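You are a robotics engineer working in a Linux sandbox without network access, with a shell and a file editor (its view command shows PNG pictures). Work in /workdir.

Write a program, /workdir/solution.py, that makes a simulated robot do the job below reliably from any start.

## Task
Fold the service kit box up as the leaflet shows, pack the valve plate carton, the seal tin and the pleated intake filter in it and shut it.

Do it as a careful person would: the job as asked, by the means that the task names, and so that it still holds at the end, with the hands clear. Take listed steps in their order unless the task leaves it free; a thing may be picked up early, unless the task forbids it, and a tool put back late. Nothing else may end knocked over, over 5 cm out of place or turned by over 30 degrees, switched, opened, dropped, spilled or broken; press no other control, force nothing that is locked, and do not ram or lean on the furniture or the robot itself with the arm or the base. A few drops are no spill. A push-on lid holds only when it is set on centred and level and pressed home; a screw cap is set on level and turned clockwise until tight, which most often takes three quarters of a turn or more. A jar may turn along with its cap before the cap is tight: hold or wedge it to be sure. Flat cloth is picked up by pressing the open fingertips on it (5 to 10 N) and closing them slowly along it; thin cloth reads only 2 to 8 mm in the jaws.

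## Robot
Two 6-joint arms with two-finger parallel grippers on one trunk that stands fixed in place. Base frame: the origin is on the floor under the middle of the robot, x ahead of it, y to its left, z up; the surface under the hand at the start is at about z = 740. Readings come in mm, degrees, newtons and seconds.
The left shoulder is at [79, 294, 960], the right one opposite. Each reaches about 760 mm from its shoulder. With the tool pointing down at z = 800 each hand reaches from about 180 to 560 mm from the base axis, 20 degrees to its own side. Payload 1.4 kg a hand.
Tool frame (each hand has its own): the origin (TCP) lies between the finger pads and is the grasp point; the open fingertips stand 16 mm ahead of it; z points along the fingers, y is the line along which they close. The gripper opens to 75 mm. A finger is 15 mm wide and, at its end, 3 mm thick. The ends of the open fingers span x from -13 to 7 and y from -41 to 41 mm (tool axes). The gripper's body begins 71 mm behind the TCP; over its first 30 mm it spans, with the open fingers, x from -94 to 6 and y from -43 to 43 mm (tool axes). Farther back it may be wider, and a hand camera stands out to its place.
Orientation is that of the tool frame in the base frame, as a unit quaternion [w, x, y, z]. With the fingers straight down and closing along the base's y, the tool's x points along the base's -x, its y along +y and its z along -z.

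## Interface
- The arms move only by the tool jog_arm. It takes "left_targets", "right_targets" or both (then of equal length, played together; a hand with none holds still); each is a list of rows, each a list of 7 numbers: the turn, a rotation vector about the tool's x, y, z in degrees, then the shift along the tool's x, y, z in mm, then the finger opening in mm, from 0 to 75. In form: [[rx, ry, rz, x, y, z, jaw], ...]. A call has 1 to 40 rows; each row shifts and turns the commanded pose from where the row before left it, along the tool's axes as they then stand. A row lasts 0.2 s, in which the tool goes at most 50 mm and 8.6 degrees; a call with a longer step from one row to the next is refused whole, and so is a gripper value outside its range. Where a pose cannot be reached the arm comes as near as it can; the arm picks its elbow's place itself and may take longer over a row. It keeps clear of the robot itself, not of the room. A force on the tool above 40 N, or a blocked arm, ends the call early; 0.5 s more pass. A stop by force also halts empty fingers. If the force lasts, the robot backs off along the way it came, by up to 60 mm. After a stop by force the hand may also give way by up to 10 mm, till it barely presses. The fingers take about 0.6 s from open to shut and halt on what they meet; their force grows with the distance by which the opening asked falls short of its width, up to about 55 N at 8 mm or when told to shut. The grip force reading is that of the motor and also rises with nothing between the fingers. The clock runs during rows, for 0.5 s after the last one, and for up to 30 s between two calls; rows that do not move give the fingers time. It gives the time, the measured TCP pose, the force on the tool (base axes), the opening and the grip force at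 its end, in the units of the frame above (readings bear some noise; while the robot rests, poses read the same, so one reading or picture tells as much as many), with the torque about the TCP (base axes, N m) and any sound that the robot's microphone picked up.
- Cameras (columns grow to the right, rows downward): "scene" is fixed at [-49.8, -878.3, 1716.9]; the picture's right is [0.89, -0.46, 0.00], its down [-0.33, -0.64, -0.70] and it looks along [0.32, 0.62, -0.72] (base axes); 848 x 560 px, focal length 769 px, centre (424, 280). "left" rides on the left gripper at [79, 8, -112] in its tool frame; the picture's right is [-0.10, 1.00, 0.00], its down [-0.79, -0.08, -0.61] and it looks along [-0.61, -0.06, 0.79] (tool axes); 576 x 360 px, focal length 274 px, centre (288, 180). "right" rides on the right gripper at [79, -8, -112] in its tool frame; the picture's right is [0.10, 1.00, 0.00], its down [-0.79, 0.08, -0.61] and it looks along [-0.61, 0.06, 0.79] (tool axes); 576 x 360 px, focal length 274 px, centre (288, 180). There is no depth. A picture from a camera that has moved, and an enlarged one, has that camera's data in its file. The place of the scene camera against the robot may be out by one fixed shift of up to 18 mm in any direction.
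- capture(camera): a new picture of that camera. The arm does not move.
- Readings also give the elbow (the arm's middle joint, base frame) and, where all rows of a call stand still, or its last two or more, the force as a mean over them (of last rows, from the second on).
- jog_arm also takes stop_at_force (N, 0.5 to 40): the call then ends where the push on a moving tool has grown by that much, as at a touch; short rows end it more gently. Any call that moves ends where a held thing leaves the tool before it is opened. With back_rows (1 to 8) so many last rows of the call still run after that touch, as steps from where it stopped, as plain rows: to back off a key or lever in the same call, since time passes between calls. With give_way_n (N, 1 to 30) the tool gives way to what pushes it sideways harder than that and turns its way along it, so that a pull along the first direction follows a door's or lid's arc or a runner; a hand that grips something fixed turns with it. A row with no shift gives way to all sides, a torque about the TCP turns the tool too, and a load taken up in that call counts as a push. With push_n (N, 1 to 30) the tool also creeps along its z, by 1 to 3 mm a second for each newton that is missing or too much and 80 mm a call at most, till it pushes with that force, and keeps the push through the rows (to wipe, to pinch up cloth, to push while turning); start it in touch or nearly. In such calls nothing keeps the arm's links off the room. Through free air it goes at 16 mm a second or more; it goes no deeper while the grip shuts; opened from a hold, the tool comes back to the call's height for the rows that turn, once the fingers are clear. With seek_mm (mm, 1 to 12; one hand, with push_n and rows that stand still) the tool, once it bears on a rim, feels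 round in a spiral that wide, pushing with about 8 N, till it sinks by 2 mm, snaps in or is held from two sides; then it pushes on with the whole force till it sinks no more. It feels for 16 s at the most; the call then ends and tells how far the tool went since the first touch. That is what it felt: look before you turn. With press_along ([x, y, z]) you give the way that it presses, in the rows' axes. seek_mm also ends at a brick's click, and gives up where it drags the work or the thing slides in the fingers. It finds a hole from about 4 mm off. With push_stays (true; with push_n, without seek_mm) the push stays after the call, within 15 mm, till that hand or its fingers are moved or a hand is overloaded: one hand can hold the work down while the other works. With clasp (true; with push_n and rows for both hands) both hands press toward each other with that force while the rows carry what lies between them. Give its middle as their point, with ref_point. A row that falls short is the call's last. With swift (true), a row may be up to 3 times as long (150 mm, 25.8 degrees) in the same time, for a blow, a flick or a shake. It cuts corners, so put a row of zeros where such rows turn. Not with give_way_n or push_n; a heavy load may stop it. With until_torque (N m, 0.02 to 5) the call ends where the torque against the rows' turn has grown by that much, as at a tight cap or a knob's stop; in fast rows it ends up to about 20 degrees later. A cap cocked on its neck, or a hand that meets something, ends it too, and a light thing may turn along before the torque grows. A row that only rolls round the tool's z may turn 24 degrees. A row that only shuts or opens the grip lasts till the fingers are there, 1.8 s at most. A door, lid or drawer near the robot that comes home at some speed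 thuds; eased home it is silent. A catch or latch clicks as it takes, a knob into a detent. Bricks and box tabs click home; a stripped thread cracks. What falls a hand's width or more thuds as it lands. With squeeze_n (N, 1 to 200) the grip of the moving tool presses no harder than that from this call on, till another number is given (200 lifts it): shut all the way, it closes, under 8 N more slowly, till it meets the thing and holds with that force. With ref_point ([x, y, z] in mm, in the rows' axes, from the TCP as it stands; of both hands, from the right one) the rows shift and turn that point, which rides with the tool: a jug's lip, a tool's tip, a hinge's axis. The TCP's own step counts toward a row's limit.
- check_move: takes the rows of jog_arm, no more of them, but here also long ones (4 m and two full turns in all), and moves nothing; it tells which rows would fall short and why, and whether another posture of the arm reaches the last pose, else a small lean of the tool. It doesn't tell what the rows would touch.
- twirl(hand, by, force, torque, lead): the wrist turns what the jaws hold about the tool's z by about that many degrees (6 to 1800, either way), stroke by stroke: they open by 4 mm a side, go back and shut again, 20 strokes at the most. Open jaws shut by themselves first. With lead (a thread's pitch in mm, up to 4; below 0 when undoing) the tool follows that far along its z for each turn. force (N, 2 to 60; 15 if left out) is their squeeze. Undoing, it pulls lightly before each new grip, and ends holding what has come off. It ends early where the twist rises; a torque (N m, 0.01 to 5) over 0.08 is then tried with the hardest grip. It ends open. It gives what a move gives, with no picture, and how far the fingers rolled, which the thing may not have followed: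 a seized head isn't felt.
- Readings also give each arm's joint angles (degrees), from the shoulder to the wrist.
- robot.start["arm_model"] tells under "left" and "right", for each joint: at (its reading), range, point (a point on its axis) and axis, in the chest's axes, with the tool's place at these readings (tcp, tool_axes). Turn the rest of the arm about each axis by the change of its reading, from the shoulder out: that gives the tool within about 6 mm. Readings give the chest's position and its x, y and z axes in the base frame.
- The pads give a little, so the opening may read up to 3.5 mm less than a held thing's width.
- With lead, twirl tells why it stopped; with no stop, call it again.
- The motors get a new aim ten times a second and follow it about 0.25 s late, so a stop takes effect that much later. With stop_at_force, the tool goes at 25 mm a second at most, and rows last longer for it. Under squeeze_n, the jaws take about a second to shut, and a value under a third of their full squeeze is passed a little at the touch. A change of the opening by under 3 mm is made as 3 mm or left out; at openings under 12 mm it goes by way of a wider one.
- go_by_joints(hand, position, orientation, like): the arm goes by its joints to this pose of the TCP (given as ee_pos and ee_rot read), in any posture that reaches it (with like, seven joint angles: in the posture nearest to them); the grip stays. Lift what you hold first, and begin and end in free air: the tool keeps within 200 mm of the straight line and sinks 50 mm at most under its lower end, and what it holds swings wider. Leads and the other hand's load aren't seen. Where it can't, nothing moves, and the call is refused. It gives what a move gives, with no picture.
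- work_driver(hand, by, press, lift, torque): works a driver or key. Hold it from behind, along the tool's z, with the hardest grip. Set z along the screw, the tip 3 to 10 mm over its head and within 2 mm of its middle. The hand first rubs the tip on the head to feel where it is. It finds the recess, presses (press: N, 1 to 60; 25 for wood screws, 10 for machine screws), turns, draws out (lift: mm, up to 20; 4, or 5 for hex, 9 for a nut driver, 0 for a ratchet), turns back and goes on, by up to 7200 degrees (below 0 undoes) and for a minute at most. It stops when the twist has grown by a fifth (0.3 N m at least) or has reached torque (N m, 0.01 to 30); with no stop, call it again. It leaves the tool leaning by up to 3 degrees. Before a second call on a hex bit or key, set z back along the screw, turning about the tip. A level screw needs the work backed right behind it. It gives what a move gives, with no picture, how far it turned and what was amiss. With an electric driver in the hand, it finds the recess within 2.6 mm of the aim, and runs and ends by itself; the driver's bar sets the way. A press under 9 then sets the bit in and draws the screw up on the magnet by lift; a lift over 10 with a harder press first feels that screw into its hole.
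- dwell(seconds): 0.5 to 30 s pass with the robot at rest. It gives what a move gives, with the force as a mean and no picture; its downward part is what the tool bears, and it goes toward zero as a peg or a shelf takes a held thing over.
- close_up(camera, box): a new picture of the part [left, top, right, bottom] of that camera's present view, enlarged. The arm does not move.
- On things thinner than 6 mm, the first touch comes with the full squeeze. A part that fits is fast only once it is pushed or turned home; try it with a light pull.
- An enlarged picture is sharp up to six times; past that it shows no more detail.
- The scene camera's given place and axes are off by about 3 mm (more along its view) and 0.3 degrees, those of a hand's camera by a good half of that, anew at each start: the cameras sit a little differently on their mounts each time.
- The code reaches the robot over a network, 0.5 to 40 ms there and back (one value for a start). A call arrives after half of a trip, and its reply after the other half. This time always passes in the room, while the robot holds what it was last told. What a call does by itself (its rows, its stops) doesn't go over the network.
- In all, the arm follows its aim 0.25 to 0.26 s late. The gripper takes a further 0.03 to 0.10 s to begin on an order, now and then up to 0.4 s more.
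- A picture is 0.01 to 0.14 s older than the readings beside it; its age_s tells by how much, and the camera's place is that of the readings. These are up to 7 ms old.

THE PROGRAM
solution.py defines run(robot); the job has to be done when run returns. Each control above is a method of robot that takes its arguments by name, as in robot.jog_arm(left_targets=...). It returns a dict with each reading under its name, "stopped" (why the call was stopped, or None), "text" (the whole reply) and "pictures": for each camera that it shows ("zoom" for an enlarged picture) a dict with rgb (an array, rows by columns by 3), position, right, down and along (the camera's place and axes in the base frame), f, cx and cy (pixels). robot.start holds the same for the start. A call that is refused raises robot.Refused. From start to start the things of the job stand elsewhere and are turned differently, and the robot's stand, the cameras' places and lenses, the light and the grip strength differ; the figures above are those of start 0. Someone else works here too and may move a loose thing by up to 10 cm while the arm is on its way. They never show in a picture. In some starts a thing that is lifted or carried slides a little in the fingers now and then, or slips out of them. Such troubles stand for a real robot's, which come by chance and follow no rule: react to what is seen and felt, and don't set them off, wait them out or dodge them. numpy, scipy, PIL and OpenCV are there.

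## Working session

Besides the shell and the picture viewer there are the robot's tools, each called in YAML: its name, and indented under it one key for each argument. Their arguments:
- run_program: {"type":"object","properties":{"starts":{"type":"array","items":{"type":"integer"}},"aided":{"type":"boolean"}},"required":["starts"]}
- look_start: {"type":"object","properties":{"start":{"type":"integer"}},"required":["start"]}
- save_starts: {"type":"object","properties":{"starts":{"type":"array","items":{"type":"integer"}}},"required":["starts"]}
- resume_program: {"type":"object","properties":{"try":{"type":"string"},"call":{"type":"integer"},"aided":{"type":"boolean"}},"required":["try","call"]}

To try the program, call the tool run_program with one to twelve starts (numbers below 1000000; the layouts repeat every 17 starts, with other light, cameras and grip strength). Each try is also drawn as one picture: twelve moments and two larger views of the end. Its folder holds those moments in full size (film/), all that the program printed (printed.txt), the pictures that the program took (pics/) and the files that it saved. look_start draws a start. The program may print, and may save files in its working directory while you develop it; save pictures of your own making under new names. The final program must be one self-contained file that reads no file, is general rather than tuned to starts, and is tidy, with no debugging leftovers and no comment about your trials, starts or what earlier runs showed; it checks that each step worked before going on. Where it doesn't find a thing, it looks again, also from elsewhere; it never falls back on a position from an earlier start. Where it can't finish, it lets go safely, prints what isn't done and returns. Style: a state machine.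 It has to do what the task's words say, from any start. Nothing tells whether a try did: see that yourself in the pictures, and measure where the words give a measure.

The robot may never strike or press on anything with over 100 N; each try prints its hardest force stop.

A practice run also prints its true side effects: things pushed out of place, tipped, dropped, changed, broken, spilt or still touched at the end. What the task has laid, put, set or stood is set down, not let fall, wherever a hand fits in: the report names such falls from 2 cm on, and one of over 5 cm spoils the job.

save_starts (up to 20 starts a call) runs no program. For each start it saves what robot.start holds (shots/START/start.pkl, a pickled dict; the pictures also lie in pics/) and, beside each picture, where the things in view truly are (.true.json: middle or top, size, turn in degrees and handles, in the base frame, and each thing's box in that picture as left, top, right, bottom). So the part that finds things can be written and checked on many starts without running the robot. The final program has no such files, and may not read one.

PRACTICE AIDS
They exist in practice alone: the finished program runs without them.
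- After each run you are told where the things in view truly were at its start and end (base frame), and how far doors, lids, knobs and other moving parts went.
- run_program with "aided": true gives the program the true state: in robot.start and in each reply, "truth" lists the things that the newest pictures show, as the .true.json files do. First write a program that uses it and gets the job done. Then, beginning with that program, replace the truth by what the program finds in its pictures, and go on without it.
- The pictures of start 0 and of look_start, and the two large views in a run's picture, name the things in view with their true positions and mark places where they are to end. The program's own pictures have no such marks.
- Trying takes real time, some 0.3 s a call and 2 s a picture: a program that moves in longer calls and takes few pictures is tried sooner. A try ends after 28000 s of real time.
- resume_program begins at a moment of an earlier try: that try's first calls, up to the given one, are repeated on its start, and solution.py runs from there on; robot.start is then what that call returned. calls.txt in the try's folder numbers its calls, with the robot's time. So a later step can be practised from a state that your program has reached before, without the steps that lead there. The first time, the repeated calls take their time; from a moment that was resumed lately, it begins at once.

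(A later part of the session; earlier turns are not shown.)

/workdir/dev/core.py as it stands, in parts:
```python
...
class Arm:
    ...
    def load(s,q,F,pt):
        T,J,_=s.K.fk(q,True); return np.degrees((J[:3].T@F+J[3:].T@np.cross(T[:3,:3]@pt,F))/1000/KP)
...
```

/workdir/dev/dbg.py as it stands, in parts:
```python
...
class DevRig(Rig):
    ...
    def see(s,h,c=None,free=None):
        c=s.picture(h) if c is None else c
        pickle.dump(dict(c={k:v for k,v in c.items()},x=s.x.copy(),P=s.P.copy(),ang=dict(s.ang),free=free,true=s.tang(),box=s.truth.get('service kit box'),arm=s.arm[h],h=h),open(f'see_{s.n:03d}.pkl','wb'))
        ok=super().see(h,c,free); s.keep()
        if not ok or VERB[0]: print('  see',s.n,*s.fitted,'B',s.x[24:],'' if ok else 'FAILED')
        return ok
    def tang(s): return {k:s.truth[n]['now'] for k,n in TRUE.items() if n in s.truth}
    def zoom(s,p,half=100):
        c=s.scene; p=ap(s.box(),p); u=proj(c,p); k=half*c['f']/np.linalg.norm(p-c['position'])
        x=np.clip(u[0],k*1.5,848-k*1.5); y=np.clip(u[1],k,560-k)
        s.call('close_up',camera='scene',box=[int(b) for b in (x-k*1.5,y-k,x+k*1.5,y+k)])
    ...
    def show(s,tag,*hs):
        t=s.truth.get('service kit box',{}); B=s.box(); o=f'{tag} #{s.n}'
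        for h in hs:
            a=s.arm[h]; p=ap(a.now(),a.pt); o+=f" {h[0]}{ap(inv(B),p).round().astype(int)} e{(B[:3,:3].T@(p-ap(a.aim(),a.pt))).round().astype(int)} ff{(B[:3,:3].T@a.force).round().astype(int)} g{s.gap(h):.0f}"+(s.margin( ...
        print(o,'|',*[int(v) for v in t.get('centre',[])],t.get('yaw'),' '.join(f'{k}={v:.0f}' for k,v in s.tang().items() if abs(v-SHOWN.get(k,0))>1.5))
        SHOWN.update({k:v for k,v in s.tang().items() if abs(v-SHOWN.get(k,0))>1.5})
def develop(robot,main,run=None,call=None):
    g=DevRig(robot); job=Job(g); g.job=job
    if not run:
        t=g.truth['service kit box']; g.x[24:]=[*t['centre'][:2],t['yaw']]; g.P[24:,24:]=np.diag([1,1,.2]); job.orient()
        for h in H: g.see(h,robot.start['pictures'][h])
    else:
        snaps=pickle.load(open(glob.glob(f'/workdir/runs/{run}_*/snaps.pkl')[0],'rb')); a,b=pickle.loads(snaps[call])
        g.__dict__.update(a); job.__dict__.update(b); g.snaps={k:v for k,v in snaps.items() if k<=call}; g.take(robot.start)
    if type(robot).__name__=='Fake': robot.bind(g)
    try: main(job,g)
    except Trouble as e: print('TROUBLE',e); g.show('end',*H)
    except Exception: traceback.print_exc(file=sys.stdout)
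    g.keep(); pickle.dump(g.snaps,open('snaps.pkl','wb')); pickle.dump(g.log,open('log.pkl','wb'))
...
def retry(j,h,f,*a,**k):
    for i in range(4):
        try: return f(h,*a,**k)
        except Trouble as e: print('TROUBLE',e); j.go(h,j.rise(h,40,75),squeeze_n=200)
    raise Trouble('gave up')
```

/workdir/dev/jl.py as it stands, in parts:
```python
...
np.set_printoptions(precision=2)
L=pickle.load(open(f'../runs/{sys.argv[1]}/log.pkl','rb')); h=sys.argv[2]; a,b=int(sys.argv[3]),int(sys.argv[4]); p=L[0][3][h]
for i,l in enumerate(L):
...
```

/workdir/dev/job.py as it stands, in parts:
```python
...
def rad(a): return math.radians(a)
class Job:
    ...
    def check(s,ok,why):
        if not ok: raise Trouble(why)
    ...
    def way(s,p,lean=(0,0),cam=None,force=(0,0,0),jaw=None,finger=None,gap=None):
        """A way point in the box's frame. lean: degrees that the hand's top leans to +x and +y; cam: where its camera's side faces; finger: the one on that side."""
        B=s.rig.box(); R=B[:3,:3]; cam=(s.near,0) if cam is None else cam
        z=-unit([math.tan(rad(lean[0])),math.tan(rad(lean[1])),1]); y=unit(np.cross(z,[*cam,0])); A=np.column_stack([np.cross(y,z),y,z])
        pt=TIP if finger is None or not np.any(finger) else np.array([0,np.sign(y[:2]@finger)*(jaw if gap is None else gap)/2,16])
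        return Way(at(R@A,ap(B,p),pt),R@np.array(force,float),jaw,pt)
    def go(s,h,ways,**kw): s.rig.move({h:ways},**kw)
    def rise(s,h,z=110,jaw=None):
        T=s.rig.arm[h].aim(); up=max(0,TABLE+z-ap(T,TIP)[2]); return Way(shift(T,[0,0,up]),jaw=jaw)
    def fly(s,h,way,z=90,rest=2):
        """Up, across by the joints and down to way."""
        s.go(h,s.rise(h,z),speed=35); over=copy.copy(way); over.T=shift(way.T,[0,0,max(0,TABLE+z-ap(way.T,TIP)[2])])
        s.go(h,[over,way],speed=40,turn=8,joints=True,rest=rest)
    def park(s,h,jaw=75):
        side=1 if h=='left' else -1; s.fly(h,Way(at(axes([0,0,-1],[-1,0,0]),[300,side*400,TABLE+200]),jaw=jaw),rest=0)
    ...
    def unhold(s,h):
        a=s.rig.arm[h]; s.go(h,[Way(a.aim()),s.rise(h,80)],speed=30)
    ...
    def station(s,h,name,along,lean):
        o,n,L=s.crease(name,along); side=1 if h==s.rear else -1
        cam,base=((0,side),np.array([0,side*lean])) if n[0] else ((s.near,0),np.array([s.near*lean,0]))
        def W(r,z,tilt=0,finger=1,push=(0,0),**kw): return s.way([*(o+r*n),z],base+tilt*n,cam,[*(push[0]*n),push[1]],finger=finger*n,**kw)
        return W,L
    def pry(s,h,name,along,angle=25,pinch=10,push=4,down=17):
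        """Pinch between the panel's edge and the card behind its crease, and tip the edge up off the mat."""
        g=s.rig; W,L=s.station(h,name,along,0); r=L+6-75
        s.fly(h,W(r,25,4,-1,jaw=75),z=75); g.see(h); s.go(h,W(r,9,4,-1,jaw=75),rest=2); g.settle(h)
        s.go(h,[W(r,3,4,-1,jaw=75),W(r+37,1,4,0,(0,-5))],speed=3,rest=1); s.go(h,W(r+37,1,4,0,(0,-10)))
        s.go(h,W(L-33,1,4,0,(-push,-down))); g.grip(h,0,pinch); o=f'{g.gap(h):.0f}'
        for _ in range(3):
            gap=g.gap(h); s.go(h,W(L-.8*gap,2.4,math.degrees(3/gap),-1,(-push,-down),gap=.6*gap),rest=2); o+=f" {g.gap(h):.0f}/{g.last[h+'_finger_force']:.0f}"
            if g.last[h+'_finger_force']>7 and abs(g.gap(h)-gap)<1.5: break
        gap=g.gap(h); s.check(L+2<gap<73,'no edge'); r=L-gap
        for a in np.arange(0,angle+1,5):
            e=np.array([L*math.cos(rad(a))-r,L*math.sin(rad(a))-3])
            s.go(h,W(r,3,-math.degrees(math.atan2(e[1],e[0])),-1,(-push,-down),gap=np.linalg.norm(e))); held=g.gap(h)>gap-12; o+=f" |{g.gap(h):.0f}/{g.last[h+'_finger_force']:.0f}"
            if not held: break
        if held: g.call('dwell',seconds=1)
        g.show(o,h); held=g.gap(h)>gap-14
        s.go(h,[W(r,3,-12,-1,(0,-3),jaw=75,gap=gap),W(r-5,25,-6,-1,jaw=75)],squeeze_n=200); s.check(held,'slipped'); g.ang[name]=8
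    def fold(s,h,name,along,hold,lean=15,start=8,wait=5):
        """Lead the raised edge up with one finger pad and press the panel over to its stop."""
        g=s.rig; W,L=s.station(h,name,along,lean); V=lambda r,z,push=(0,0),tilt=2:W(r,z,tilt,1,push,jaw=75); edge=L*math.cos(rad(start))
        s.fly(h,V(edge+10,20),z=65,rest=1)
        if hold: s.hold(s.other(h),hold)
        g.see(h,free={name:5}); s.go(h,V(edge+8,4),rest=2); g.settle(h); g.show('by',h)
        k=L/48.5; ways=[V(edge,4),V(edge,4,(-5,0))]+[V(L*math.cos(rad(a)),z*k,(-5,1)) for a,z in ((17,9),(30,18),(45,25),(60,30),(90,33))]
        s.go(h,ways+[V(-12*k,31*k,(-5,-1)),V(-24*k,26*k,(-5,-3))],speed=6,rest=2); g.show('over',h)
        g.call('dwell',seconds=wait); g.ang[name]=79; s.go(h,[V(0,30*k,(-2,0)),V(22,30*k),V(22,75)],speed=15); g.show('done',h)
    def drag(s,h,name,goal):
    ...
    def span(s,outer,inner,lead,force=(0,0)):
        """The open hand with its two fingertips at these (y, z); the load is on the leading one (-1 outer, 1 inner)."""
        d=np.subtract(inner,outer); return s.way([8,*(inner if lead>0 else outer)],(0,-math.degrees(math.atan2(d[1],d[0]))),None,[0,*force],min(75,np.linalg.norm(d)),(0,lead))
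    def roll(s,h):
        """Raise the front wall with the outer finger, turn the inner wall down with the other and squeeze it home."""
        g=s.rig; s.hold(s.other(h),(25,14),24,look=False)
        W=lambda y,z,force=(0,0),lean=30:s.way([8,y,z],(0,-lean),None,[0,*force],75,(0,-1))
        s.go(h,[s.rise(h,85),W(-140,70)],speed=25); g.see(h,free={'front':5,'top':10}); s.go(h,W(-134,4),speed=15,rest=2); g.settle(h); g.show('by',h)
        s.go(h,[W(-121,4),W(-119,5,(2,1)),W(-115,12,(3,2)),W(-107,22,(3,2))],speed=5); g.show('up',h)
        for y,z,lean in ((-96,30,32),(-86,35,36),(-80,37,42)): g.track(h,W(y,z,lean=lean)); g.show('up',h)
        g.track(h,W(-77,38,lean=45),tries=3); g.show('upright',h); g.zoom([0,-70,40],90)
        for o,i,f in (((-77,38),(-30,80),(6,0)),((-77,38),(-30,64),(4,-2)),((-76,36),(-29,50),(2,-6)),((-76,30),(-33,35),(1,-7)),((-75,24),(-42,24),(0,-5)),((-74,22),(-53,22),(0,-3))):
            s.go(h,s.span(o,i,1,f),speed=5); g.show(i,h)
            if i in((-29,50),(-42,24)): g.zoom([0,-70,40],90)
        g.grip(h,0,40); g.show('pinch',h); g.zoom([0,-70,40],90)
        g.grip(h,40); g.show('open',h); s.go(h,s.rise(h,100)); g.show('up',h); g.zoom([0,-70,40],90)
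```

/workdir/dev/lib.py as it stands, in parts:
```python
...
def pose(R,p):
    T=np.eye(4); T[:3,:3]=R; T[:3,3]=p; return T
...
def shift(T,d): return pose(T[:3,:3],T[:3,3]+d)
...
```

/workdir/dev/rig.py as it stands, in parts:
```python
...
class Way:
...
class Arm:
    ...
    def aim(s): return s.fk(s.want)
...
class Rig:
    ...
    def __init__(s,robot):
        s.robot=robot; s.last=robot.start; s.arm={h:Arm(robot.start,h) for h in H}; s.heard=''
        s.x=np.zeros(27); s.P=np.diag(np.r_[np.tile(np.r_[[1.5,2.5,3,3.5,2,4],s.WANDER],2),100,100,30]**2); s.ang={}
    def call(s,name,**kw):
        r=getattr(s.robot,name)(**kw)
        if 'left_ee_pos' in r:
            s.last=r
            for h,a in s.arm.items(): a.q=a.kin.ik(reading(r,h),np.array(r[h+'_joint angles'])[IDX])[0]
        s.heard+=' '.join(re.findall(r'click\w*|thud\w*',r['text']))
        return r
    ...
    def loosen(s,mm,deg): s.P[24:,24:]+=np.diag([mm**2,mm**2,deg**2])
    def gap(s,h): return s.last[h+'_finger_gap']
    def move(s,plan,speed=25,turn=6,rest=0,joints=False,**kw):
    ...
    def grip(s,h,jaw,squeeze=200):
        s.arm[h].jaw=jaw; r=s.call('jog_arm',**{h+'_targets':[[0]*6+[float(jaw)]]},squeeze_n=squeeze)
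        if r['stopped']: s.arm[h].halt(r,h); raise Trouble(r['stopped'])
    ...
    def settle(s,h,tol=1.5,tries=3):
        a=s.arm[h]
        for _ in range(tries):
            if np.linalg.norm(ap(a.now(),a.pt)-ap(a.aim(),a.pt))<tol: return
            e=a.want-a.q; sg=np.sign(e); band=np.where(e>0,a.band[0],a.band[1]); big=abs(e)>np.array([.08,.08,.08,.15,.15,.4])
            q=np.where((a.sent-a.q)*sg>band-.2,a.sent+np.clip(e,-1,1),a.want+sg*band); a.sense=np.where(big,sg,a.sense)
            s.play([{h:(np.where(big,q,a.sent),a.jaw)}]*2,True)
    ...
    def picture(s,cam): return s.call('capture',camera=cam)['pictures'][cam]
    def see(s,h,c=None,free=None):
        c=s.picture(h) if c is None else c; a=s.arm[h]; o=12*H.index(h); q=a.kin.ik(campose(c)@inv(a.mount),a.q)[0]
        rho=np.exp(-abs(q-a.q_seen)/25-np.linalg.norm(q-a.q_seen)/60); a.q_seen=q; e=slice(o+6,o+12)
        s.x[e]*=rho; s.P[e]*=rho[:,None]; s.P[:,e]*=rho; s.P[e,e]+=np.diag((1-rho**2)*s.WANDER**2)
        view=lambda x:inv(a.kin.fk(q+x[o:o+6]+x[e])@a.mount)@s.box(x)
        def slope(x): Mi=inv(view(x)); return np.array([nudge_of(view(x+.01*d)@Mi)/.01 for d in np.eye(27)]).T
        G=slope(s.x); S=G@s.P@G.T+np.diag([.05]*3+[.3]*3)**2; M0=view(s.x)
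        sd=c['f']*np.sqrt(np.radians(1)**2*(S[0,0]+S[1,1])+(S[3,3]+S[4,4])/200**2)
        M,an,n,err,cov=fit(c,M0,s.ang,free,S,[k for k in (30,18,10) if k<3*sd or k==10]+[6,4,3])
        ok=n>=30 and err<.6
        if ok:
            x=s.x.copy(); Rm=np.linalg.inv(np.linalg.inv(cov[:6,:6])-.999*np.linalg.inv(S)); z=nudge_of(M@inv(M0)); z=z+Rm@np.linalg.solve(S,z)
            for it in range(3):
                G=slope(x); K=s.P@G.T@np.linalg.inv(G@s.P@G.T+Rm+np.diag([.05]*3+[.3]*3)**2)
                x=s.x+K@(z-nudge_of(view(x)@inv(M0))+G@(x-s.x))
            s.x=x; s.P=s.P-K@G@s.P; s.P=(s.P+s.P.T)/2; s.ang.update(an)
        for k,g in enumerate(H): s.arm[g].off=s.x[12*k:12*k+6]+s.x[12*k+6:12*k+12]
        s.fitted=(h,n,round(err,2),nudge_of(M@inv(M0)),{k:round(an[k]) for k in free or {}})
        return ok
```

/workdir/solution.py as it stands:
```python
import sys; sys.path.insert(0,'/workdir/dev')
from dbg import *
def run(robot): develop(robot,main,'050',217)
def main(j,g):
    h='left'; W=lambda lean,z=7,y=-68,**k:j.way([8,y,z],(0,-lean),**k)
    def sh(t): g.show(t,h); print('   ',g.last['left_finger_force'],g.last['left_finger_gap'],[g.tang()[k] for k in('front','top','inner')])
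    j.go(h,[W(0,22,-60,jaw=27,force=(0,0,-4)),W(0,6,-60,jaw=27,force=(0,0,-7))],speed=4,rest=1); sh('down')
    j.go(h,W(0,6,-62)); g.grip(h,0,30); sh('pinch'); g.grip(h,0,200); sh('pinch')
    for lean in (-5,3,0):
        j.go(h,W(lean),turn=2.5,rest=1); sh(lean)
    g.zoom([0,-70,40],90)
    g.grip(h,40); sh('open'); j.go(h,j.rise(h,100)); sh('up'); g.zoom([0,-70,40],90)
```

View /workdir/v/a.png

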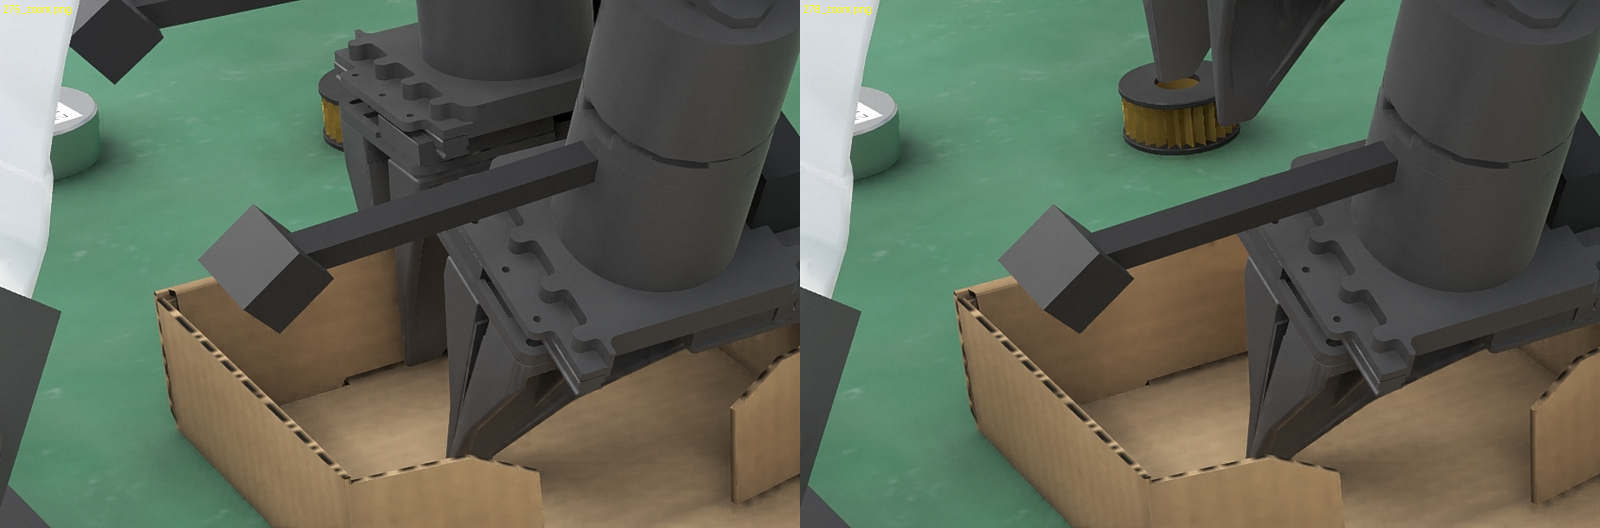

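```bash
cd /workdir
for r in 040 041 042 043; do echo "== $r"; sed -n '3,20p' runs/${r}_start6/solution.py; done; cat runs/042_start6/printed.txt | cut -c1-210
```

```text
== 040
def run(robot): develop(robot,main,'039',72)
def lift(j,g,h,name,along,push,tilt,hold=None):
    W,L=j.station(h,name,along,0); V=lambda r,z,push=(0,0):W(r,z,tilt,1,push,jaw=75); a_=g.arm[h]; o_,n_,_=j.crease(name,along)
    j.fly(h,V(L+8,25),z=65,rest=1)
    if hold: j.hold(j.other(h),hold,lean=34)
    g.see(h); j.go(h,V(L+6,7),rest=2); g.settle(h)
    j.go(h,[V(L+6,1),V(L+6,1,(0,-6))],speed=3,rest=1)
    j.go(h,V(L,1,(-push-2,-5)),rest=1); j.go(h,V(L,1,(-push,0)),rest=1); o=f'{name} push {push} tilt {tilt}:'
    for a in (0,5,10,15,20,25,30,35):
        c,n=math.cos(rad(a)),math.sin(rad(a)); f=push; t=1+a/40
        j.go(h,V(L*c,1+L*n,(-f*c-t*n,t*c-f*n)),speed=6); p=ap(inv(g.box()),ap(a_.now(),a_.pt)); r=(p[:2]-o_)@n_; an=g.tang()[name]
        o+=f' | {an:.0f} r{r-L*math.cos(rad(an)):.0f} s{p[2]-L*math.sin(rad(an)):.1f} F{-(g.box()[:3,:3].T@g.last[h+"_force"])[:2]@n_:.0f}'
        if r<L*c-14: break
    print(o); j.go(h,[V(L+8,1+L*n),V(L+8,60)]); return a==35
def main(j,g):
    hold=(0,-45)
    for push,tilt in ((6,5),(9,5)):
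        if lift(j,g,'right','side+',50,push,tilt,hold): break
== 041
def run(robot): develop(robot,main,'039',72)
def lift(j,g,h,name,along,push,tilt,deep,hold=None):
    W,L=j.station(h,name,along,0); V=lambda r,z,push=(0,0):W(r,z,tilt,1,push,jaw=75); a_=g.arm[h]; o_,n_,_=j.crease(name,along)
    j.fly(h,V(L+8,25),z=65,rest=1)
    if hold: j.hold(j.other(h),hold,lean=34)
    g.see(h); j.go(h,V(L+6,7),rest=2); g.settle(h)
    j.go(h,[V(L+6,1),V(L+6,1,(0,-6))],speed=3,rest=1)
    j.go(h,V(L,1,(-push-2,-5)),rest=1); j.go(h,[V(L,1,(-4,-deep))]*2+[V(L,1,(-push,-deep))],rest=1); z0=ap(inv(g.box()),ap(a_.now(),a_.pt))[2]; j.go(h,V(L,1,(-push,0)),rest=1); o=f'{name} push {push} tilt {tilt} z0 {z0:.1f}:'
    for a in (0,5,10,15,20,25,30,35):
        c,n=math.cos(rad(a)),math.sin(rad(a)); f=push; t=1+a/40
        j.go(h,V(L*c,1+L*n,(-f*c-t*n,t*c-f*n)),speed=6); p=ap(inv(g.box()),ap(a_.now(),a_.pt)); r=(p[:2]-o_)@n_; an=g.tang()[name]
        o+=f' | {an:.0f} r{r-L*math.cos(rad(an)):.0f} s{p[2]-L*math.sin(rad(an)):.1f} F{-(g.box()[:3,:3].T@g.last[h+"_force"])[:2]@n_:.0f}'
        if r<L*c-14: break
    print(o); j.go(h,[V(L+8,1+L*n),V(L+8,60)]); return a==35
def main(j,g):
    hold=(0,-45)
    for push,tilt,deep in ((8,5,24),(13,5,24)):
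        if lift(j,g,'right','side+',50,push,tilt,deep,hold): break
== 042
def run(robot): develop(robot,main,'039',72)
def retry(j,h,f,*a):
    for i in range(4):
        try: return f(h,*a)
        except Trouble as e: print('TROUBLE',e); j.go(h,j.rise(h,40,75),squeeze_n=200)
    raise Trouble('gave up')
def main(j,g):
    retry(j,'right',j.pry,'side+',40)
    j.fold('right','side+',45,(0,-35))
    j.ear('right',1,-1); j.ear('right',1,1); g.zoom([0,0,20],140)
== 043
def run(robot): develop(robot,main,'042',134)
def main(j,g):
    j.park('right'); j.unhold('left'); j.go('left',j.way([0,-170,90],(0,-15),jaw=36),speed=40); j.hold('right',(0,35))
    j.ear('left',-1,-1); j.ear('left',-1,1)
    retry(j,'left',j.pry,'inner',0,angle=35)
    j.roll('left')
57 56/10 |56/9 |56/9 |56/8 |56/6 |53/9 |52/6 #91 r[78 42  3] e[0 2 0] F[ 9  3 18] g52 | 374 -42 741 180.0 side+=25 side-=80
by #104 r[142  44   4] e[ 0 -1  0] F[5 3 2] g75 | 374 -42 741 180.0 side+=8 side-=80
over #105 r[62 44 26] e[ 0 -1  0] F[10  4  3] g75 | 374 -42 741 180.0 side+=134 side-=80
done #107 r[103  45  76] e[-5  0  1] F[-1  1 -3] g75 | 374 -42 741 180.0 side+=78 side-=80
by #111 r[-87 109  28] e[1 1 0] F[1 2 4] g36 | 374 -42 741 180.0 side+=78 side-=80
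grip #113 r[-85 110  26] e[-1  2 -2] F[-4 -2  0] g2 | 374 -42 741 180.0 side+=78 side-=90 bear-=5
30 #114 r[-69 107  25] e[-1  4 -3] F[9 6 0] g2 | 374 -42 742 180.0 side+=78 side-=90 bear-=28
60 #115 r[-54  92  25] e[ 0  4 -3] F[ 8  5 -1] g2 | 374 -42 741 180.0 side+=78 side-=89 bear-=58
90 #116 r[-48  72  25] e[ 0  4 -3] F[-3 -1  0] g2 | 374 -42 741 180.0 side+=78 side-=90 bear-=88
115 #117 r[-52  55  25] e[ 0  4 -3] F[-6 -4 -1] g2 | 374 -42 741 180.0 side+=78 side-=90 bear-=113
138 #118 r[-61  42  25] e[ 1  3 -3] F[-9 -4  1] g2 | 374 -42 741 180.0 side+=78 side-=90 bear-=135
done #120 r[-53  76  67] e[-1  2 -3] F[ 0  0 -3] g30 | 374 -42 741 180.0 side+=78 side-=80 bear-=77
by #124 r[ 88 101  26] e[ 2  1 -2] F[ 1 -1  3] g36 | 374 -42 741 180.0 side+=78 side-=80 bear-=77
grip #126 r[ 82 100  26] e[ 0  0 -2] F[5 2 1] g2 | 374 -42 741 180.0 side+=90 side-=80 bear+=10 bear-=77
30 #127 r[73 97 26] e[ 1  1 -2] F[5 2 2] g2 | 374 -42 741 180.0 side+=90 side-=80 bear+=28 bear-=77
60 #128 r[63 85 26] e[ 2  1 -2] F[4 5 0] g2 | 374 -42 741 180.0 side+=91 side-=80 bear+=58 bear-=77
90 #129 r[58 70 27] e[ 1  2 -1] F[5 4 2] g2 | 374 -42 741 180.0 side+=90 side-=80 bear+=88 bear-=77
115 #130 r[60 57 28] e[0 3 0] F[5 5 1] g2 | 374 -42 741 180.0 side+=90 side-=80 bear+=113 bear-=77
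138 #131 r[66 47 28] e[-1  2  0] F[2 4 0] g2 | 374 -42 741 180.0 side+=91 side-=80 bear+=137 bear-=77
done #133 r[58 72 70] e[-2  0  0] F[ 1  0 -4] g30 | 374 -42 741 180.0 side+=78 side-=80 bear+=78 bear-=77
```

```bash
cd /workdir && python - <<'E'
s=open('dev/job.py').read()
j=s.index("        for o,i,f in (((-77,38),(-30,80)")
s=s[:j]+'''        s.go(h,[s.span(o,i,1,f) for o,i,f in (((-79,38),(-33,80),(5,0)),((-79,38),(-33,64),(3,-2)),((-77,36),(-31,50),(2,-6)),((-76,30),(-33,35),(1,-7)),((-75,24),(-42,24),(0,-5)))],speed=5); g.show('rolled',h)
        W=lambda z,y,**k:s.way([8,y,z],**k)
        s.go(h,[W(22,-60,jaw=27,force=(0,0,-4)),W(6,-60,jaw=27,force=(0,0,-7))],speed=4,rest=1); g.show('down',h)
        s.go(h,W(6,-62)); g.grip(h,0,30); g.grip(h,0,200); s.go(h,W(7,-68),rest=2); g.show('pinch',h); locked=g.gap(h)<12
        g.grip(h,36); s.go(h,s.rise(h,90)); s.check(locked,'the tabs are not in their slots'); g.ang.update({'front':90,'top':90,'inner':90,'side+':89,'side-':89,'fear+':90,'fear-':90})
    def seat(s,h):
        """Press the double wall's top, so that the tabs sink fully into their slots."""
        W=lambda z,**k:s.way([0,-66,z],cam=(0,-1 if h==s.front else 1),**k)
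        s.fly(h,W(70,jaw=0),z=80,rest=0); s.go(h,[W(58),W(51),W(51,force=(0,0,-14))],speed=5,rest=2); s.rig.show('seat',h); s.go(h,[W(51),W(85)])
    def shove(s,h,goal):
        """Take the box by its double wall and set it down at goal (x, y, yaw)."""
        g=s.rig; W=lambda z,**k:s.way([0,-68,z],**k)
        s.fly(h,W(75,jaw=50),z=80); g.see(h); s.go(h,W(25,jaw=50),speed=15,rest=1); g.grip(h,0,30); s.check(6<g.gap(h)<13,'no wall')
        g.x[24:]=[*goal[:2],g.x[26]+(goal[2]-g.x[26]+180)%360-180]; g.loosen(5,2)
        s.go(h,[Way(shift(g.arm[h].aim(),[0,0,3])),W(28),W(25)],speed=15,turn=4,rest=2)
        s.go(h,[W(25,jaw=50)]*3+[W(80,jaw=75)],squeeze_n=200); g.see(h); g.show('left',h)
'''
open('dev/job.py','w').write(s)
E
cat > solution.py <<'E'
import sys; sys.path.insert(0,'/workdir/dev')
from dbg import *
def run(robot): develop(robot,main,'052',227)
def main(j,g):
    VERB[0]=True; g.ang.update({'front':90,'top':90,'inner':90,'side+':89,'side-':89,'fear+':90,'fear-':90})
    j.unhold('right'); j.park('right'); j.seat('left'); j.shove('left',(375,35,180))
    for name,al in (('wing+',200),('wing-',200),('flap',0)): retry(j,'right',j.pry,name,al)
    j.fold('right','wing+',212,(0,165),lean=22); j.fold('right','wing-',212,None,lean=22); j.fold('right','flap',0,None,lean=0)
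    g.zoom([0,120,20],160)
E
python dev/dry.py 6
```

```text
dry time 142 calls 323
```

resume_program:
  try: "052_start6"
  call: 227
  aided: true

```text
start 6: the program ran to its end; ended at 487 s after 95 calls; force stops 0; side effects: none; picture: runs/053_start6/film.png
truly, at the start (base frame, mm): service kit box middle [384.0, -87.0, 741.0], turned 168.0 degrees; valve plate carton middle [414.0, -471.0, 749.0], turned 103.0 degrees; service kit box inside top [383.0, -89.0, 743.0], turned 168.0 degrees; seal tin middle [338.0, 272.0, 750.0], turned 96.0 degrees; pleated intake filter middle [457.0, 211.0, 751.0], turned 125.0 degrees; service kit box lid middle [345.0, -270.0, 741.0], turned to 0.0 degrees (shut 90.0, open 0.0); service kit box back wall middle [364.0, -181.0, 741.0], turned to -0.0 degrees (shut 90.0, open 0.0); service kit box right front ear middle [295.0, 31.0, 741.0], turned to -0.0 degrees (shut 90.0, open 0.0); service kit box right lid wing middle [247.0, -252.0, 741.0], turned to 0.0 degrees (shut 90.0, open 0.0); service kit box right back ear middle [256.0, -158.0, 741.0], turned to 0.0 degrees (shut 90.0, open 0.0); service kit box inner wall middle [414.0, 60.0, 741.0], turned to 0.0 degrees (shut 90.0, open 0.0); service kit box wall top middle [409.0, 33.0, 741.0], turned to -0.0 degrees (shut 90.0, open 0.0); service kit box lid flap middle [328.0, -354.0, 741.0], turned to 0.0 degrees (shut 90.0, open 0.0); service kit box left lid wing middle [443.0, -293.0, 741.0], turned to 0.0 degrees (shut 90.0, open 0.0); service kit box front wall middle [403.0, 7.0, 741.0], turned to -0.0 degrees (shut 90.0, open 0.0); service kit box left back ear middle [472.0, -203.0, 741.0], turned to 0.0 degrees (shut 90.0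, open 0.0)
truly, at the end (base frame, mm): service kit box middle [370.0, 36.0, 742.0], turned 178.0 degrees; valve plate carton middle [414.0, -471.0, 749.0], turned 103.0 degrees; service kit box inside top [370.0, 35.0, 743.0], turned 178.0 degrees; seal tin middle [338.0, 272.0, 750.0], turned 96.0 degrees; pleated intake filter middle [457.0, 211.0, 751.0], turned 125.0 degrees; service kit box left lid wing middle [463.0, -156.0, 743.0], turned to 4.2 degrees (shut 90.0, open 0.0); service kit box wall top middle [372.0, 105.0, 790.0], turned to 83.8 degrees (shut 90.0, open 0.0); service kit box inner wall middle [372.0, 101.0, 767.0], turned to 95.3 degrees (shut 90.0, open 0.0); service kit box front wall middle [372.0, 108.0, 766.0], turned to 89.4 degrees (shut 90.0, open 0.0); service kit box lid middle [363.0, -150.0, 741.0], turned to 0.0 degrees (shut 90.0, open 0.0); service kit box left back ear middle [428.0, -40.0, 766.0], turned to 76.8 degrees (shut 90.0, open 0.0); service kit box left side middle [457.0, 33.0, 766.0], turned to 88.9 degrees (shut 90.0, open 0.0); service kit box right side middle [283.0, 39.0, 766.0], turned to 88.9 degrees (shut 90.0, open 0.0); service kit box lid flap middle [360.0, -236.0, 742.0], turned to 0.4 degrees (shut 90.0, open 0.0); service kit box back wall middle [367.0, -60.0, 742.0], turned to -0.1 degrees (shut 90.0, open 0.0); service kit box right back ear middle [307.0, -36.0, 766.0], turned to 77.5 degrees (shut 90.0, open 0.0)
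truly, parts that move: service kit box lid turns from 90 (shut) to 0 (open) degrees: 0 at the start, -0.1 to 0.1 on the way, 0 at the end; service kit box back wall turns from 90 (shut) to 0 (open) degrees: -0 at the start, -0.2 to 0.2 on the way, -0.1 at the end; service kit box right front ear turns from 90 (shut) to 0 (open) degrees: -0 at the start, -0 to -0 on the way, -0 at the end; service kit box right lid wing turns from 90 (shut) to 0 (open) degrees: 0 at the start, 0 to 24.1 on the way, 7.2 at the end; service kit box right back ear turns from 90 (shut) to 0 (open) degrees: 0 at the start, 0 to 77.7 on the way, 77.5 at the end; service kit box inner wall turns from 90 (shut) to 0 (open) degrees: 0 at the start, 0 to 108.5 on the way, 95.3 at the end; service kit box wall top turns from 90 (shut) to 0 (open) degrees: -0 at the start, -0 to 97.7 on the way, 83.8 at the end; service kit box lid flap turns from 90 (shut) to 0 (open) degrees: 0 at the start, 0 to 0.4 on the way, 0.4 at the end
TEXT 233 ['heard: click, click']
seat #233 l[ -1 -66  49] e[-1  0 -2] ff[  0   0 -14] g0 | 371 -37 742 177.0 front=90 top=83 inner=96 side+=89 side-=89 fear+=90 fear-=90 bear+=78 bear-=77
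  see 237 left 142 0.18 [ 0.3  0.1 -0.3  1.7 -1.  -1.3] {} B [370.7 -36.3 177.3] 
  see 242 left 141 0.14 [ 0.3  0.1  0.3  2.9 -3.2 -2.9] {} B [372.4  37.2 179.9] 
left #242 l[ -8 -61  83] e[-4  4  3] ff[0 0 0] g75 | 373 34 742 180.0 
  see 245 right 112 0.12 [ 0.3  0.4  0.1  4.3 -0.2  0.1] {} B [371.   37.6 179.7] 
63 57/18 54/6 52/8 |49/6 |49/6 |49/10 |48/8 |48/7 |48/10 #263 r[ 70 202   3] e[0 2 0] ff[ -4   0 -17] g48 | 373 34 742 180.0 wing+=24
  see 267 right 76 0.17 [ 0.3  0.7 -0.1  2.8 -2.9 -1. ] {} B [370.2  36.7 179.6] 
58 58/10 |58/10 |58/10 |58/8 |58/6 |9/0 #279 r[-42 196   0] e[22 -4 -3] ff[  4   0 -17] g9 | 372 35 742 180.0 wing+=7 wing-=4
TROUBLE slipped
  see 284 right 72 0.21 [ 0.  -0.   0.   0.8 -0.1 -0.3] {} B [369.9  36.5 179.5] 
TROUBLE no edge
  see 299 right 28 1.42 [ 0.   0.2  0.2  1.4 -0.  -0.1] {} B [369.9  36.5 179.5] FAILED
TROUBLE no edge
  see 312 right 27 1.47 [ 0.1  0.4  0.4  2.7 -0.4  0. ] {} B [369.9  36.5 179.5] FAILED
TROUBLE no edge
TROUBLE gave up
end #322 l[ -9 -62  90] e[-5  3 11] ff[0 0 0] g75 r[-98 195  37] e[ 5 -5 -3] ff[0 0 0] g75 | 370 36 742 178.0
```

```bash
cd /workdir
cat > dev/lg.py <<'E'
import sys; sys.path.insert(0,'/workdir/dev')
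from dbg import *
run,h,a,b=sys.argv[1],sys.argv[2],int(sys.argv[3]),int(sys.argv[4]); names=sys.argv[5:]
d=glob.glob(f'/workdir/runs/{run}_*')[0]; L=pickle.load(open(d+'/log.pkl','rb')); S=pickle.load(open(d+'/snaps.pkl','rb')); tr={}
for n,name,kw,r,ar in L:
    for t in r.get('truth',[]): tr[t['name'].replace('service kit box ','')]=t
    if not a<=n<=b or 'clock' not in r: continue
    st=pickle.loads(S[n])[0]; A=st['arm'][h]; x=st['x']; B=pose(rv([0,0,x[26]]),[x[24],x[25],740]); T=inv(B)@A.now(); gp=r[h+'_finger_gap']; t=tr['service kit box']
    print(n,f"t{r['clock']:.0f}",ap(T,[0,gp/2,16]),ap(T,[0,-gp/2,16]),'z',(T[:3,2]*57).round()[:2],'g',gp,r[h+'_finger_force'],'F',(B[:3,:3].T@r[h+'_force']).round(),t['centre'][:2],t['yaw'],*[tr[TRUE[k]]['now'] for k in names])
E
python dev/lg.py 053 right 268 310 wing-
```

```text
268 t408 [-54.8 198.4  11.8] [-129.4  198.2    7.1] z [ 4. -0.] g 74.7 0.1 F [ 1. -0.  3.] [373.0, 34.0] 180.0 0.2
269 t409 [-53.8 200.1   8.6] [-128.3  200.     3.6] z [4. 0.] g 74.7 0.1 F [ 1. -0.  3.] [373.0, 34.0] 180.0 0.2
270 t410 [-55.8 198.7   7.2] [-130.   198.5    2.6] z [ 3. -0.] g 74.4 0.0 F [-3. -4.  7.] [373.0, 34.0] 180.0 0.2
271 t411 [-55.4 198.3   6.1] [-129.7  198.1    1.7] z [ 3. -0.] g 74.4 0.0 F [ 1. -1. 12.] [373.0, 34.0] 180.0 0.2
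272 t412 [-51.7 197.    5. ] [-126.3  196.5    0.3] z [ 4. -0.] g 74.7 0.4 F [-3. -1. 16.] [373.0, 34.0] 180.0 0.2
273 t418 [-61.4 196.8   3.1] [-119.6  196.2   -0. ] z [ 3. -0.] g 58.2 10.4 F [-7. -3. 14.] [373.0, 34.0] 180.0 0.3
274 t419 [-62.9 196.4   3.9] [-121.   196.     0.9] z [ 3. -1.] g 58.2 9.9 F [-5. -2. 14.] [373.0, 34.0] 180.0 0.3
275 t419 [-63.8 196.9   3.6] [-122.   196.5    0.9] z [ 3. -1.] g 58.2 10.3 F [-5. -2. 15.] [373.0, 34.0] 180.0 0.4
276 t420 [-62.9 196.1   3.5] [-121.1  195.5    3.6] z [-0. -1.] g 58.2 9.5 F [-6. -1. 16.] [373.0, 34.0] 180.0 4.8
277 t421 [-62.5 196.    3.5] [-120.3  195.6    6.9] z [-3. -2.] g 57.9 8.3 F [-7. -1. 15.] [373.0, 34.0] 180.0 9.9
278 t422 [-61.6 196.3   3. ] [-118.8  196.     9.9] z [-7. -2.] g 57.6 6.2 F [-7. -2. 15.] [373.0, 34.0] 180.0 15.1
279 t425 [-65.4 196.3   3.4] [-74.3 196.4   4.5] z [-7. -1.] g 9.0 0.1 F [-0. -2. 14.] [372.0, 35.0] 180.0 3.6
280 t426 [-69.6 194.1  25.5] [-143.7  194.5   37.3] z [-9. -1.] g 75.0 0.1 F [4. 1. 2.] [372.0, 35.0] 180.0 3.6
281 t427 [-54.2 201.1  30.4] [-128.8  200.8   37.6] z [-5. -0.] g 75.0 0.1 F [-0. -0. -4.] [372.0, 35.0] 180.0 3.6
282 t428 [-61.4 198.   69.2] [-135.9  197.9   78. ] z [-7. -1.] g 75.0 0.0 F [ 1.  0. -3.] [372.0, 35.0] 180.0 3.6
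283 t430 [-51.4 199.8  25.2] [-126.2  199.9   19.7] z [4. 0.] g 75.0 0.0 F [ 1. -2.  2.] [372.0, 35.0] 180.0 3.6
285 t431 [-52.3 199.4  11.1] [-127.1  199.5    6.1] z [ 4. -0.] g 75.0 0.1 F [ 0. -2.  2.] [372.0, 35.0] 180.0 3.6
286 t432 [-50.4 200.1   8.6] [-125.1  200.1    2.6] z [ 5. -0.] g 75.0 0.0 F [9. 4. 3.] [372.0, 35.0] 180.0 3.6
287 t433 [-51.2 200.3   8.8] [-126.   200.4    3.1] z [4. 0.] g 75.0 0.1 F [7. 2. 3.] [372.0, 35.0] 180.0 3.6
288 t434 [-51.7 200.3   8.9] [-126.5  200.4    3.2] z [4. 0.] g 75.0 0.0 F [2. 1. 3.] [372.0, 35.0] 180.0 3.6
289 t435 [-51.6 199.6   7.8] [-126.1  199.6    2.2] z [4. 0.] g 74.7 0.1 F [-4. -3.  9.] [372.0, 35.0] 180.0 3.6
290 t436 [-51.3 199.4   7. ] [-125.8  199.4    1.2] z [ 4. -0.] g 74.7 0.1 F [ 4.  1. 12.] [372.0, 35.0] 180.0 3.6
291 t437 [-47.9 198.2   6.7] [-122.7  197.8    0.2] z [ 5. -0.] g 75.0 0.1 F [-5. -2. 16.] [372.0, 35.0] 180.0 3.6
292 t442 [-65.4 197.6   3.1] [-119.6  197.4    0.1] z [ 3. -0.] g 54.3 9.2 F [-3. -0. 14.] [372.0, 35.0] 180.0 3.8
293 t444 [-70.4 198.5   2.6] [-120.4  198.4   -0.1] z [ 3. -0.] g 50.1 8.3 F [-0.  0. 18.] [372.0, 35.0] 180.0 4.3
294 t445 [-74.5 198.4   2.5] [-119.4  198.2   -0.4] z [4. 0.] g 45.0 6.2 F [ 2.  1. 19.] [372.0, 35.0] 179.0 4.4
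295 t446 [-80.2 198.4   2.4] [-119.1  198.3   -0.4] z [4. 0.] g 39.0 6.2 F [-4. -2. 20.] [372.0, 35.0] 179.0 5.1
296 t448 [-64.2 200.5  39.4] [-139.1  199.6   34.2] z [ 4. -1.] g 75.0 0.0 F [-1. -1. -3.] [371.0, 35.0] 179.0 5.2
297 t449 [-64.  200.5  74.7] [-138.9  199.7   69.7] z [ 4. -1.] g 75.0 0.1 F [-1. -0. -2.] [371.0, 35.0] 179.0 5.2
298 t450 [-50.1 198.4  21.9] [-124.8  198.4   15.4] z [ 5. -0.] g 75.0 0.0 F [-1. -0.  1.] [371.0, 35.0] 179.0 5.2
300 t452 [-53.7 196.4  10. ] [-128.5  196.8    4.5] z [ 4. -1.] g 75.0 0.1 F [-1.  1.  2.] [371.0, 35.0] 179.0 5.2
301 t452 [-54.2 199.    9.2] [-129.   199.7    4. ] z [ 4. -1.] g 75.0 0.1 F [-6. -3. -2.] [371.0, 35.0] 179.0 5.2
302 t454 [-54.3 198.4   7.5] [-128.8  198.9    2.3] z [ 4. -1.] g 74.7 0.1 F [-2. -1.  7.] [371.0, 35.0] 179.0 5.2
303 t455 [-53.8 198.1   6.2] [-128.4  198.5    1.4] z [ 4. -0.] g 74.7 0.1 F [-3. -3. 12.] [371.0, 35.0] 179.0 5.2
304 t456 [-50.  196.5   4.5] [-124.8  196.7    0.1] z [ 3. -1.] g 75.0 0.1 F [-5. -1. 16.] [371.0, 35.0] 179.0 5.2
305 t461 [-61.1 196.2   3.3] [-117.1  196.4    0.2] z [ 3. -1.] g 56.1 11.5 F [-1.  1. 15.] [372.0, 35.0] 179.0 5.6
306 t463 [-65.2 196.9   2.9] [-117.7  197.3    0.1] z [ 3. -1.] g 52.5 8.8 F [ 2.  2. 15.] [372.0, 35.0] 179.0 5.9
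307 t464 [-71.6 197.8   2.5] [-116.5  198.1   -0.3] z [ 4. -0.] g 45.0 10.0 F [ 1. -0. 18.] [371.0, 35.0] 179.0 5.8
308 t466 [-78.5 198.2   2.5] [-115.6  198.4   -0.2] z [4. 0.] g 37.2 9.0 F [ 1.  1. 18.] [371.0, 35.0] 179.0 5.7
309 t467 [-63.7 195.5  41.9] [-138.6  195.    37.1] z [ 4. -1.] g 75.0 0.1 F [-0. -0. -2.] [371.0, 35.0] 179.0 4.9
310 t468 [-62.  196.6  74.8] [-136.9  196.1   70.2] z [ 3. -1.] g 75.0 0.1 F [ 1. -1. -3.] [371.0, 35.0] 179.0 4.9
```

```bash
cd /workdir
python - <<'E'
s=open('dev/job.py').read()
i=s.index("    def pry(s"); j=s.index("    def fold(s")
s=s[:i]+'''    def pry(s,h,name,along,down=22,dip=1.5):
        """Pinch between the panel's edge and the card behind its crease, and tip the edge up off the mat. The jaws close by steps, so the inner finger's friction keeps up the pinch."""
        g=s.rig; W,L=s.station(h,name,along,0); gap=75.; r=L+6-gap; o=''
        s.fly(h,W(r,25,4,-1,jaw=gap),z=75); g.see(h); s.go(h,W(r,9,4,-1,jaw=gap),rest=2); g.settle(h)
        s.go(h,[W(r,3,4,-1,jaw=gap),W(r,3,4,-1,(0,-6),jaw=gap)],speed=3,rest=1); s.go(h,[W(r,3,2.3+dip,-1,(0,-f),jaw=gap) for f in (10,14,18,down)])
        best=0; steps=[(0,gap-7),(0,min(gap-11,L+18))]+[(a,L+d) for a,d in ((4,15.5),(10,12.4),(15,9.3),(20,6.2),(25,3.1),(30,3.1))]
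        for a,gap in steps:
            r=L-gap-1.5; e=np.array([L*math.cos(rad(a))-r,L*math.sin(rad(a))-3])
            s.go(h,W(r,3,-math.degrees(math.atan2(e[1],e[0]))+dip*(a==0),-1,(-2,-down),jaw=gap)); pinch=g.last[h+'_finger_force']; o+=f" |{g.gap(h):.0f}/{pinch:.0f}/{g.tang()[name]:.0f}"
            if pinch>5: best=a
            elif a: break
        if best==30: g.call('dwell',seconds=1)
        g.show(o,h); g.sd[name]=6; g.loosen(1.5,.7)
        s.go(h,[W(r,3,-15,-1,(0,-3),jaw=gap+14),W(r-5,25,-6,-1,jaw=75)]); g.ang[name]=max(g.ang.get(name,0),.6*(best-10)); s.check(best>=20,'slipped')
'''+s[j:]
s=s.replace("g.see(h,free={name:5}); s.go(h,V(edge+8,4)","g.see(h); s.go(h,V(edge+8,4)").replace("g.ang[name]=79;","g.ang[name]=79; g.sd[name]=3;")
open('dev/job.py','w').write(s)
s=open('dev/rig.py').read()
s=s.replace("s.ang={}\n","s.ang={}; s.sd={}\n",1)
s=s.replace("        c=s.picture(h) if c is None else c; a=s.arm[h]; o=","        free={**s.sd,**(free or {})}; c=s.picture(h) if c is None else c; a=s.arm[h]; o=")
s=s.replace("s.ang.update(an)\n","s.ang.update(an)\n            s.sd.update({n:min(free[n],max(1.5,2*cov[6+i,6+i]**.5)) for i,n in enumerate(free)})\n")
open('dev/rig.py','w').write(s)
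E
cat > solution.py <<'E'
import sys; sys.path.insert(0,'/workdir/dev')
from dbg import *
def run(robot): develop(robot,main,'053',242)
def main(j,g):
    VERB[0]=True; g.sd.update({'bear+':3,'bear-':3})
    for name,al in (('wing+',200),('wing-',200),('flap',0)): retry(j,'right',j.pry,name,al)
    j.fold('right','wing+',212,(0,165),lean=22); j.fold('right','wing-',212,None,lean=22); j.fold('right','flap',0,None,lean=0)
    g.zoom([0,120,20],160)
E
python dev/dry.py 6
```

```text
dry time 98 calls 298
```

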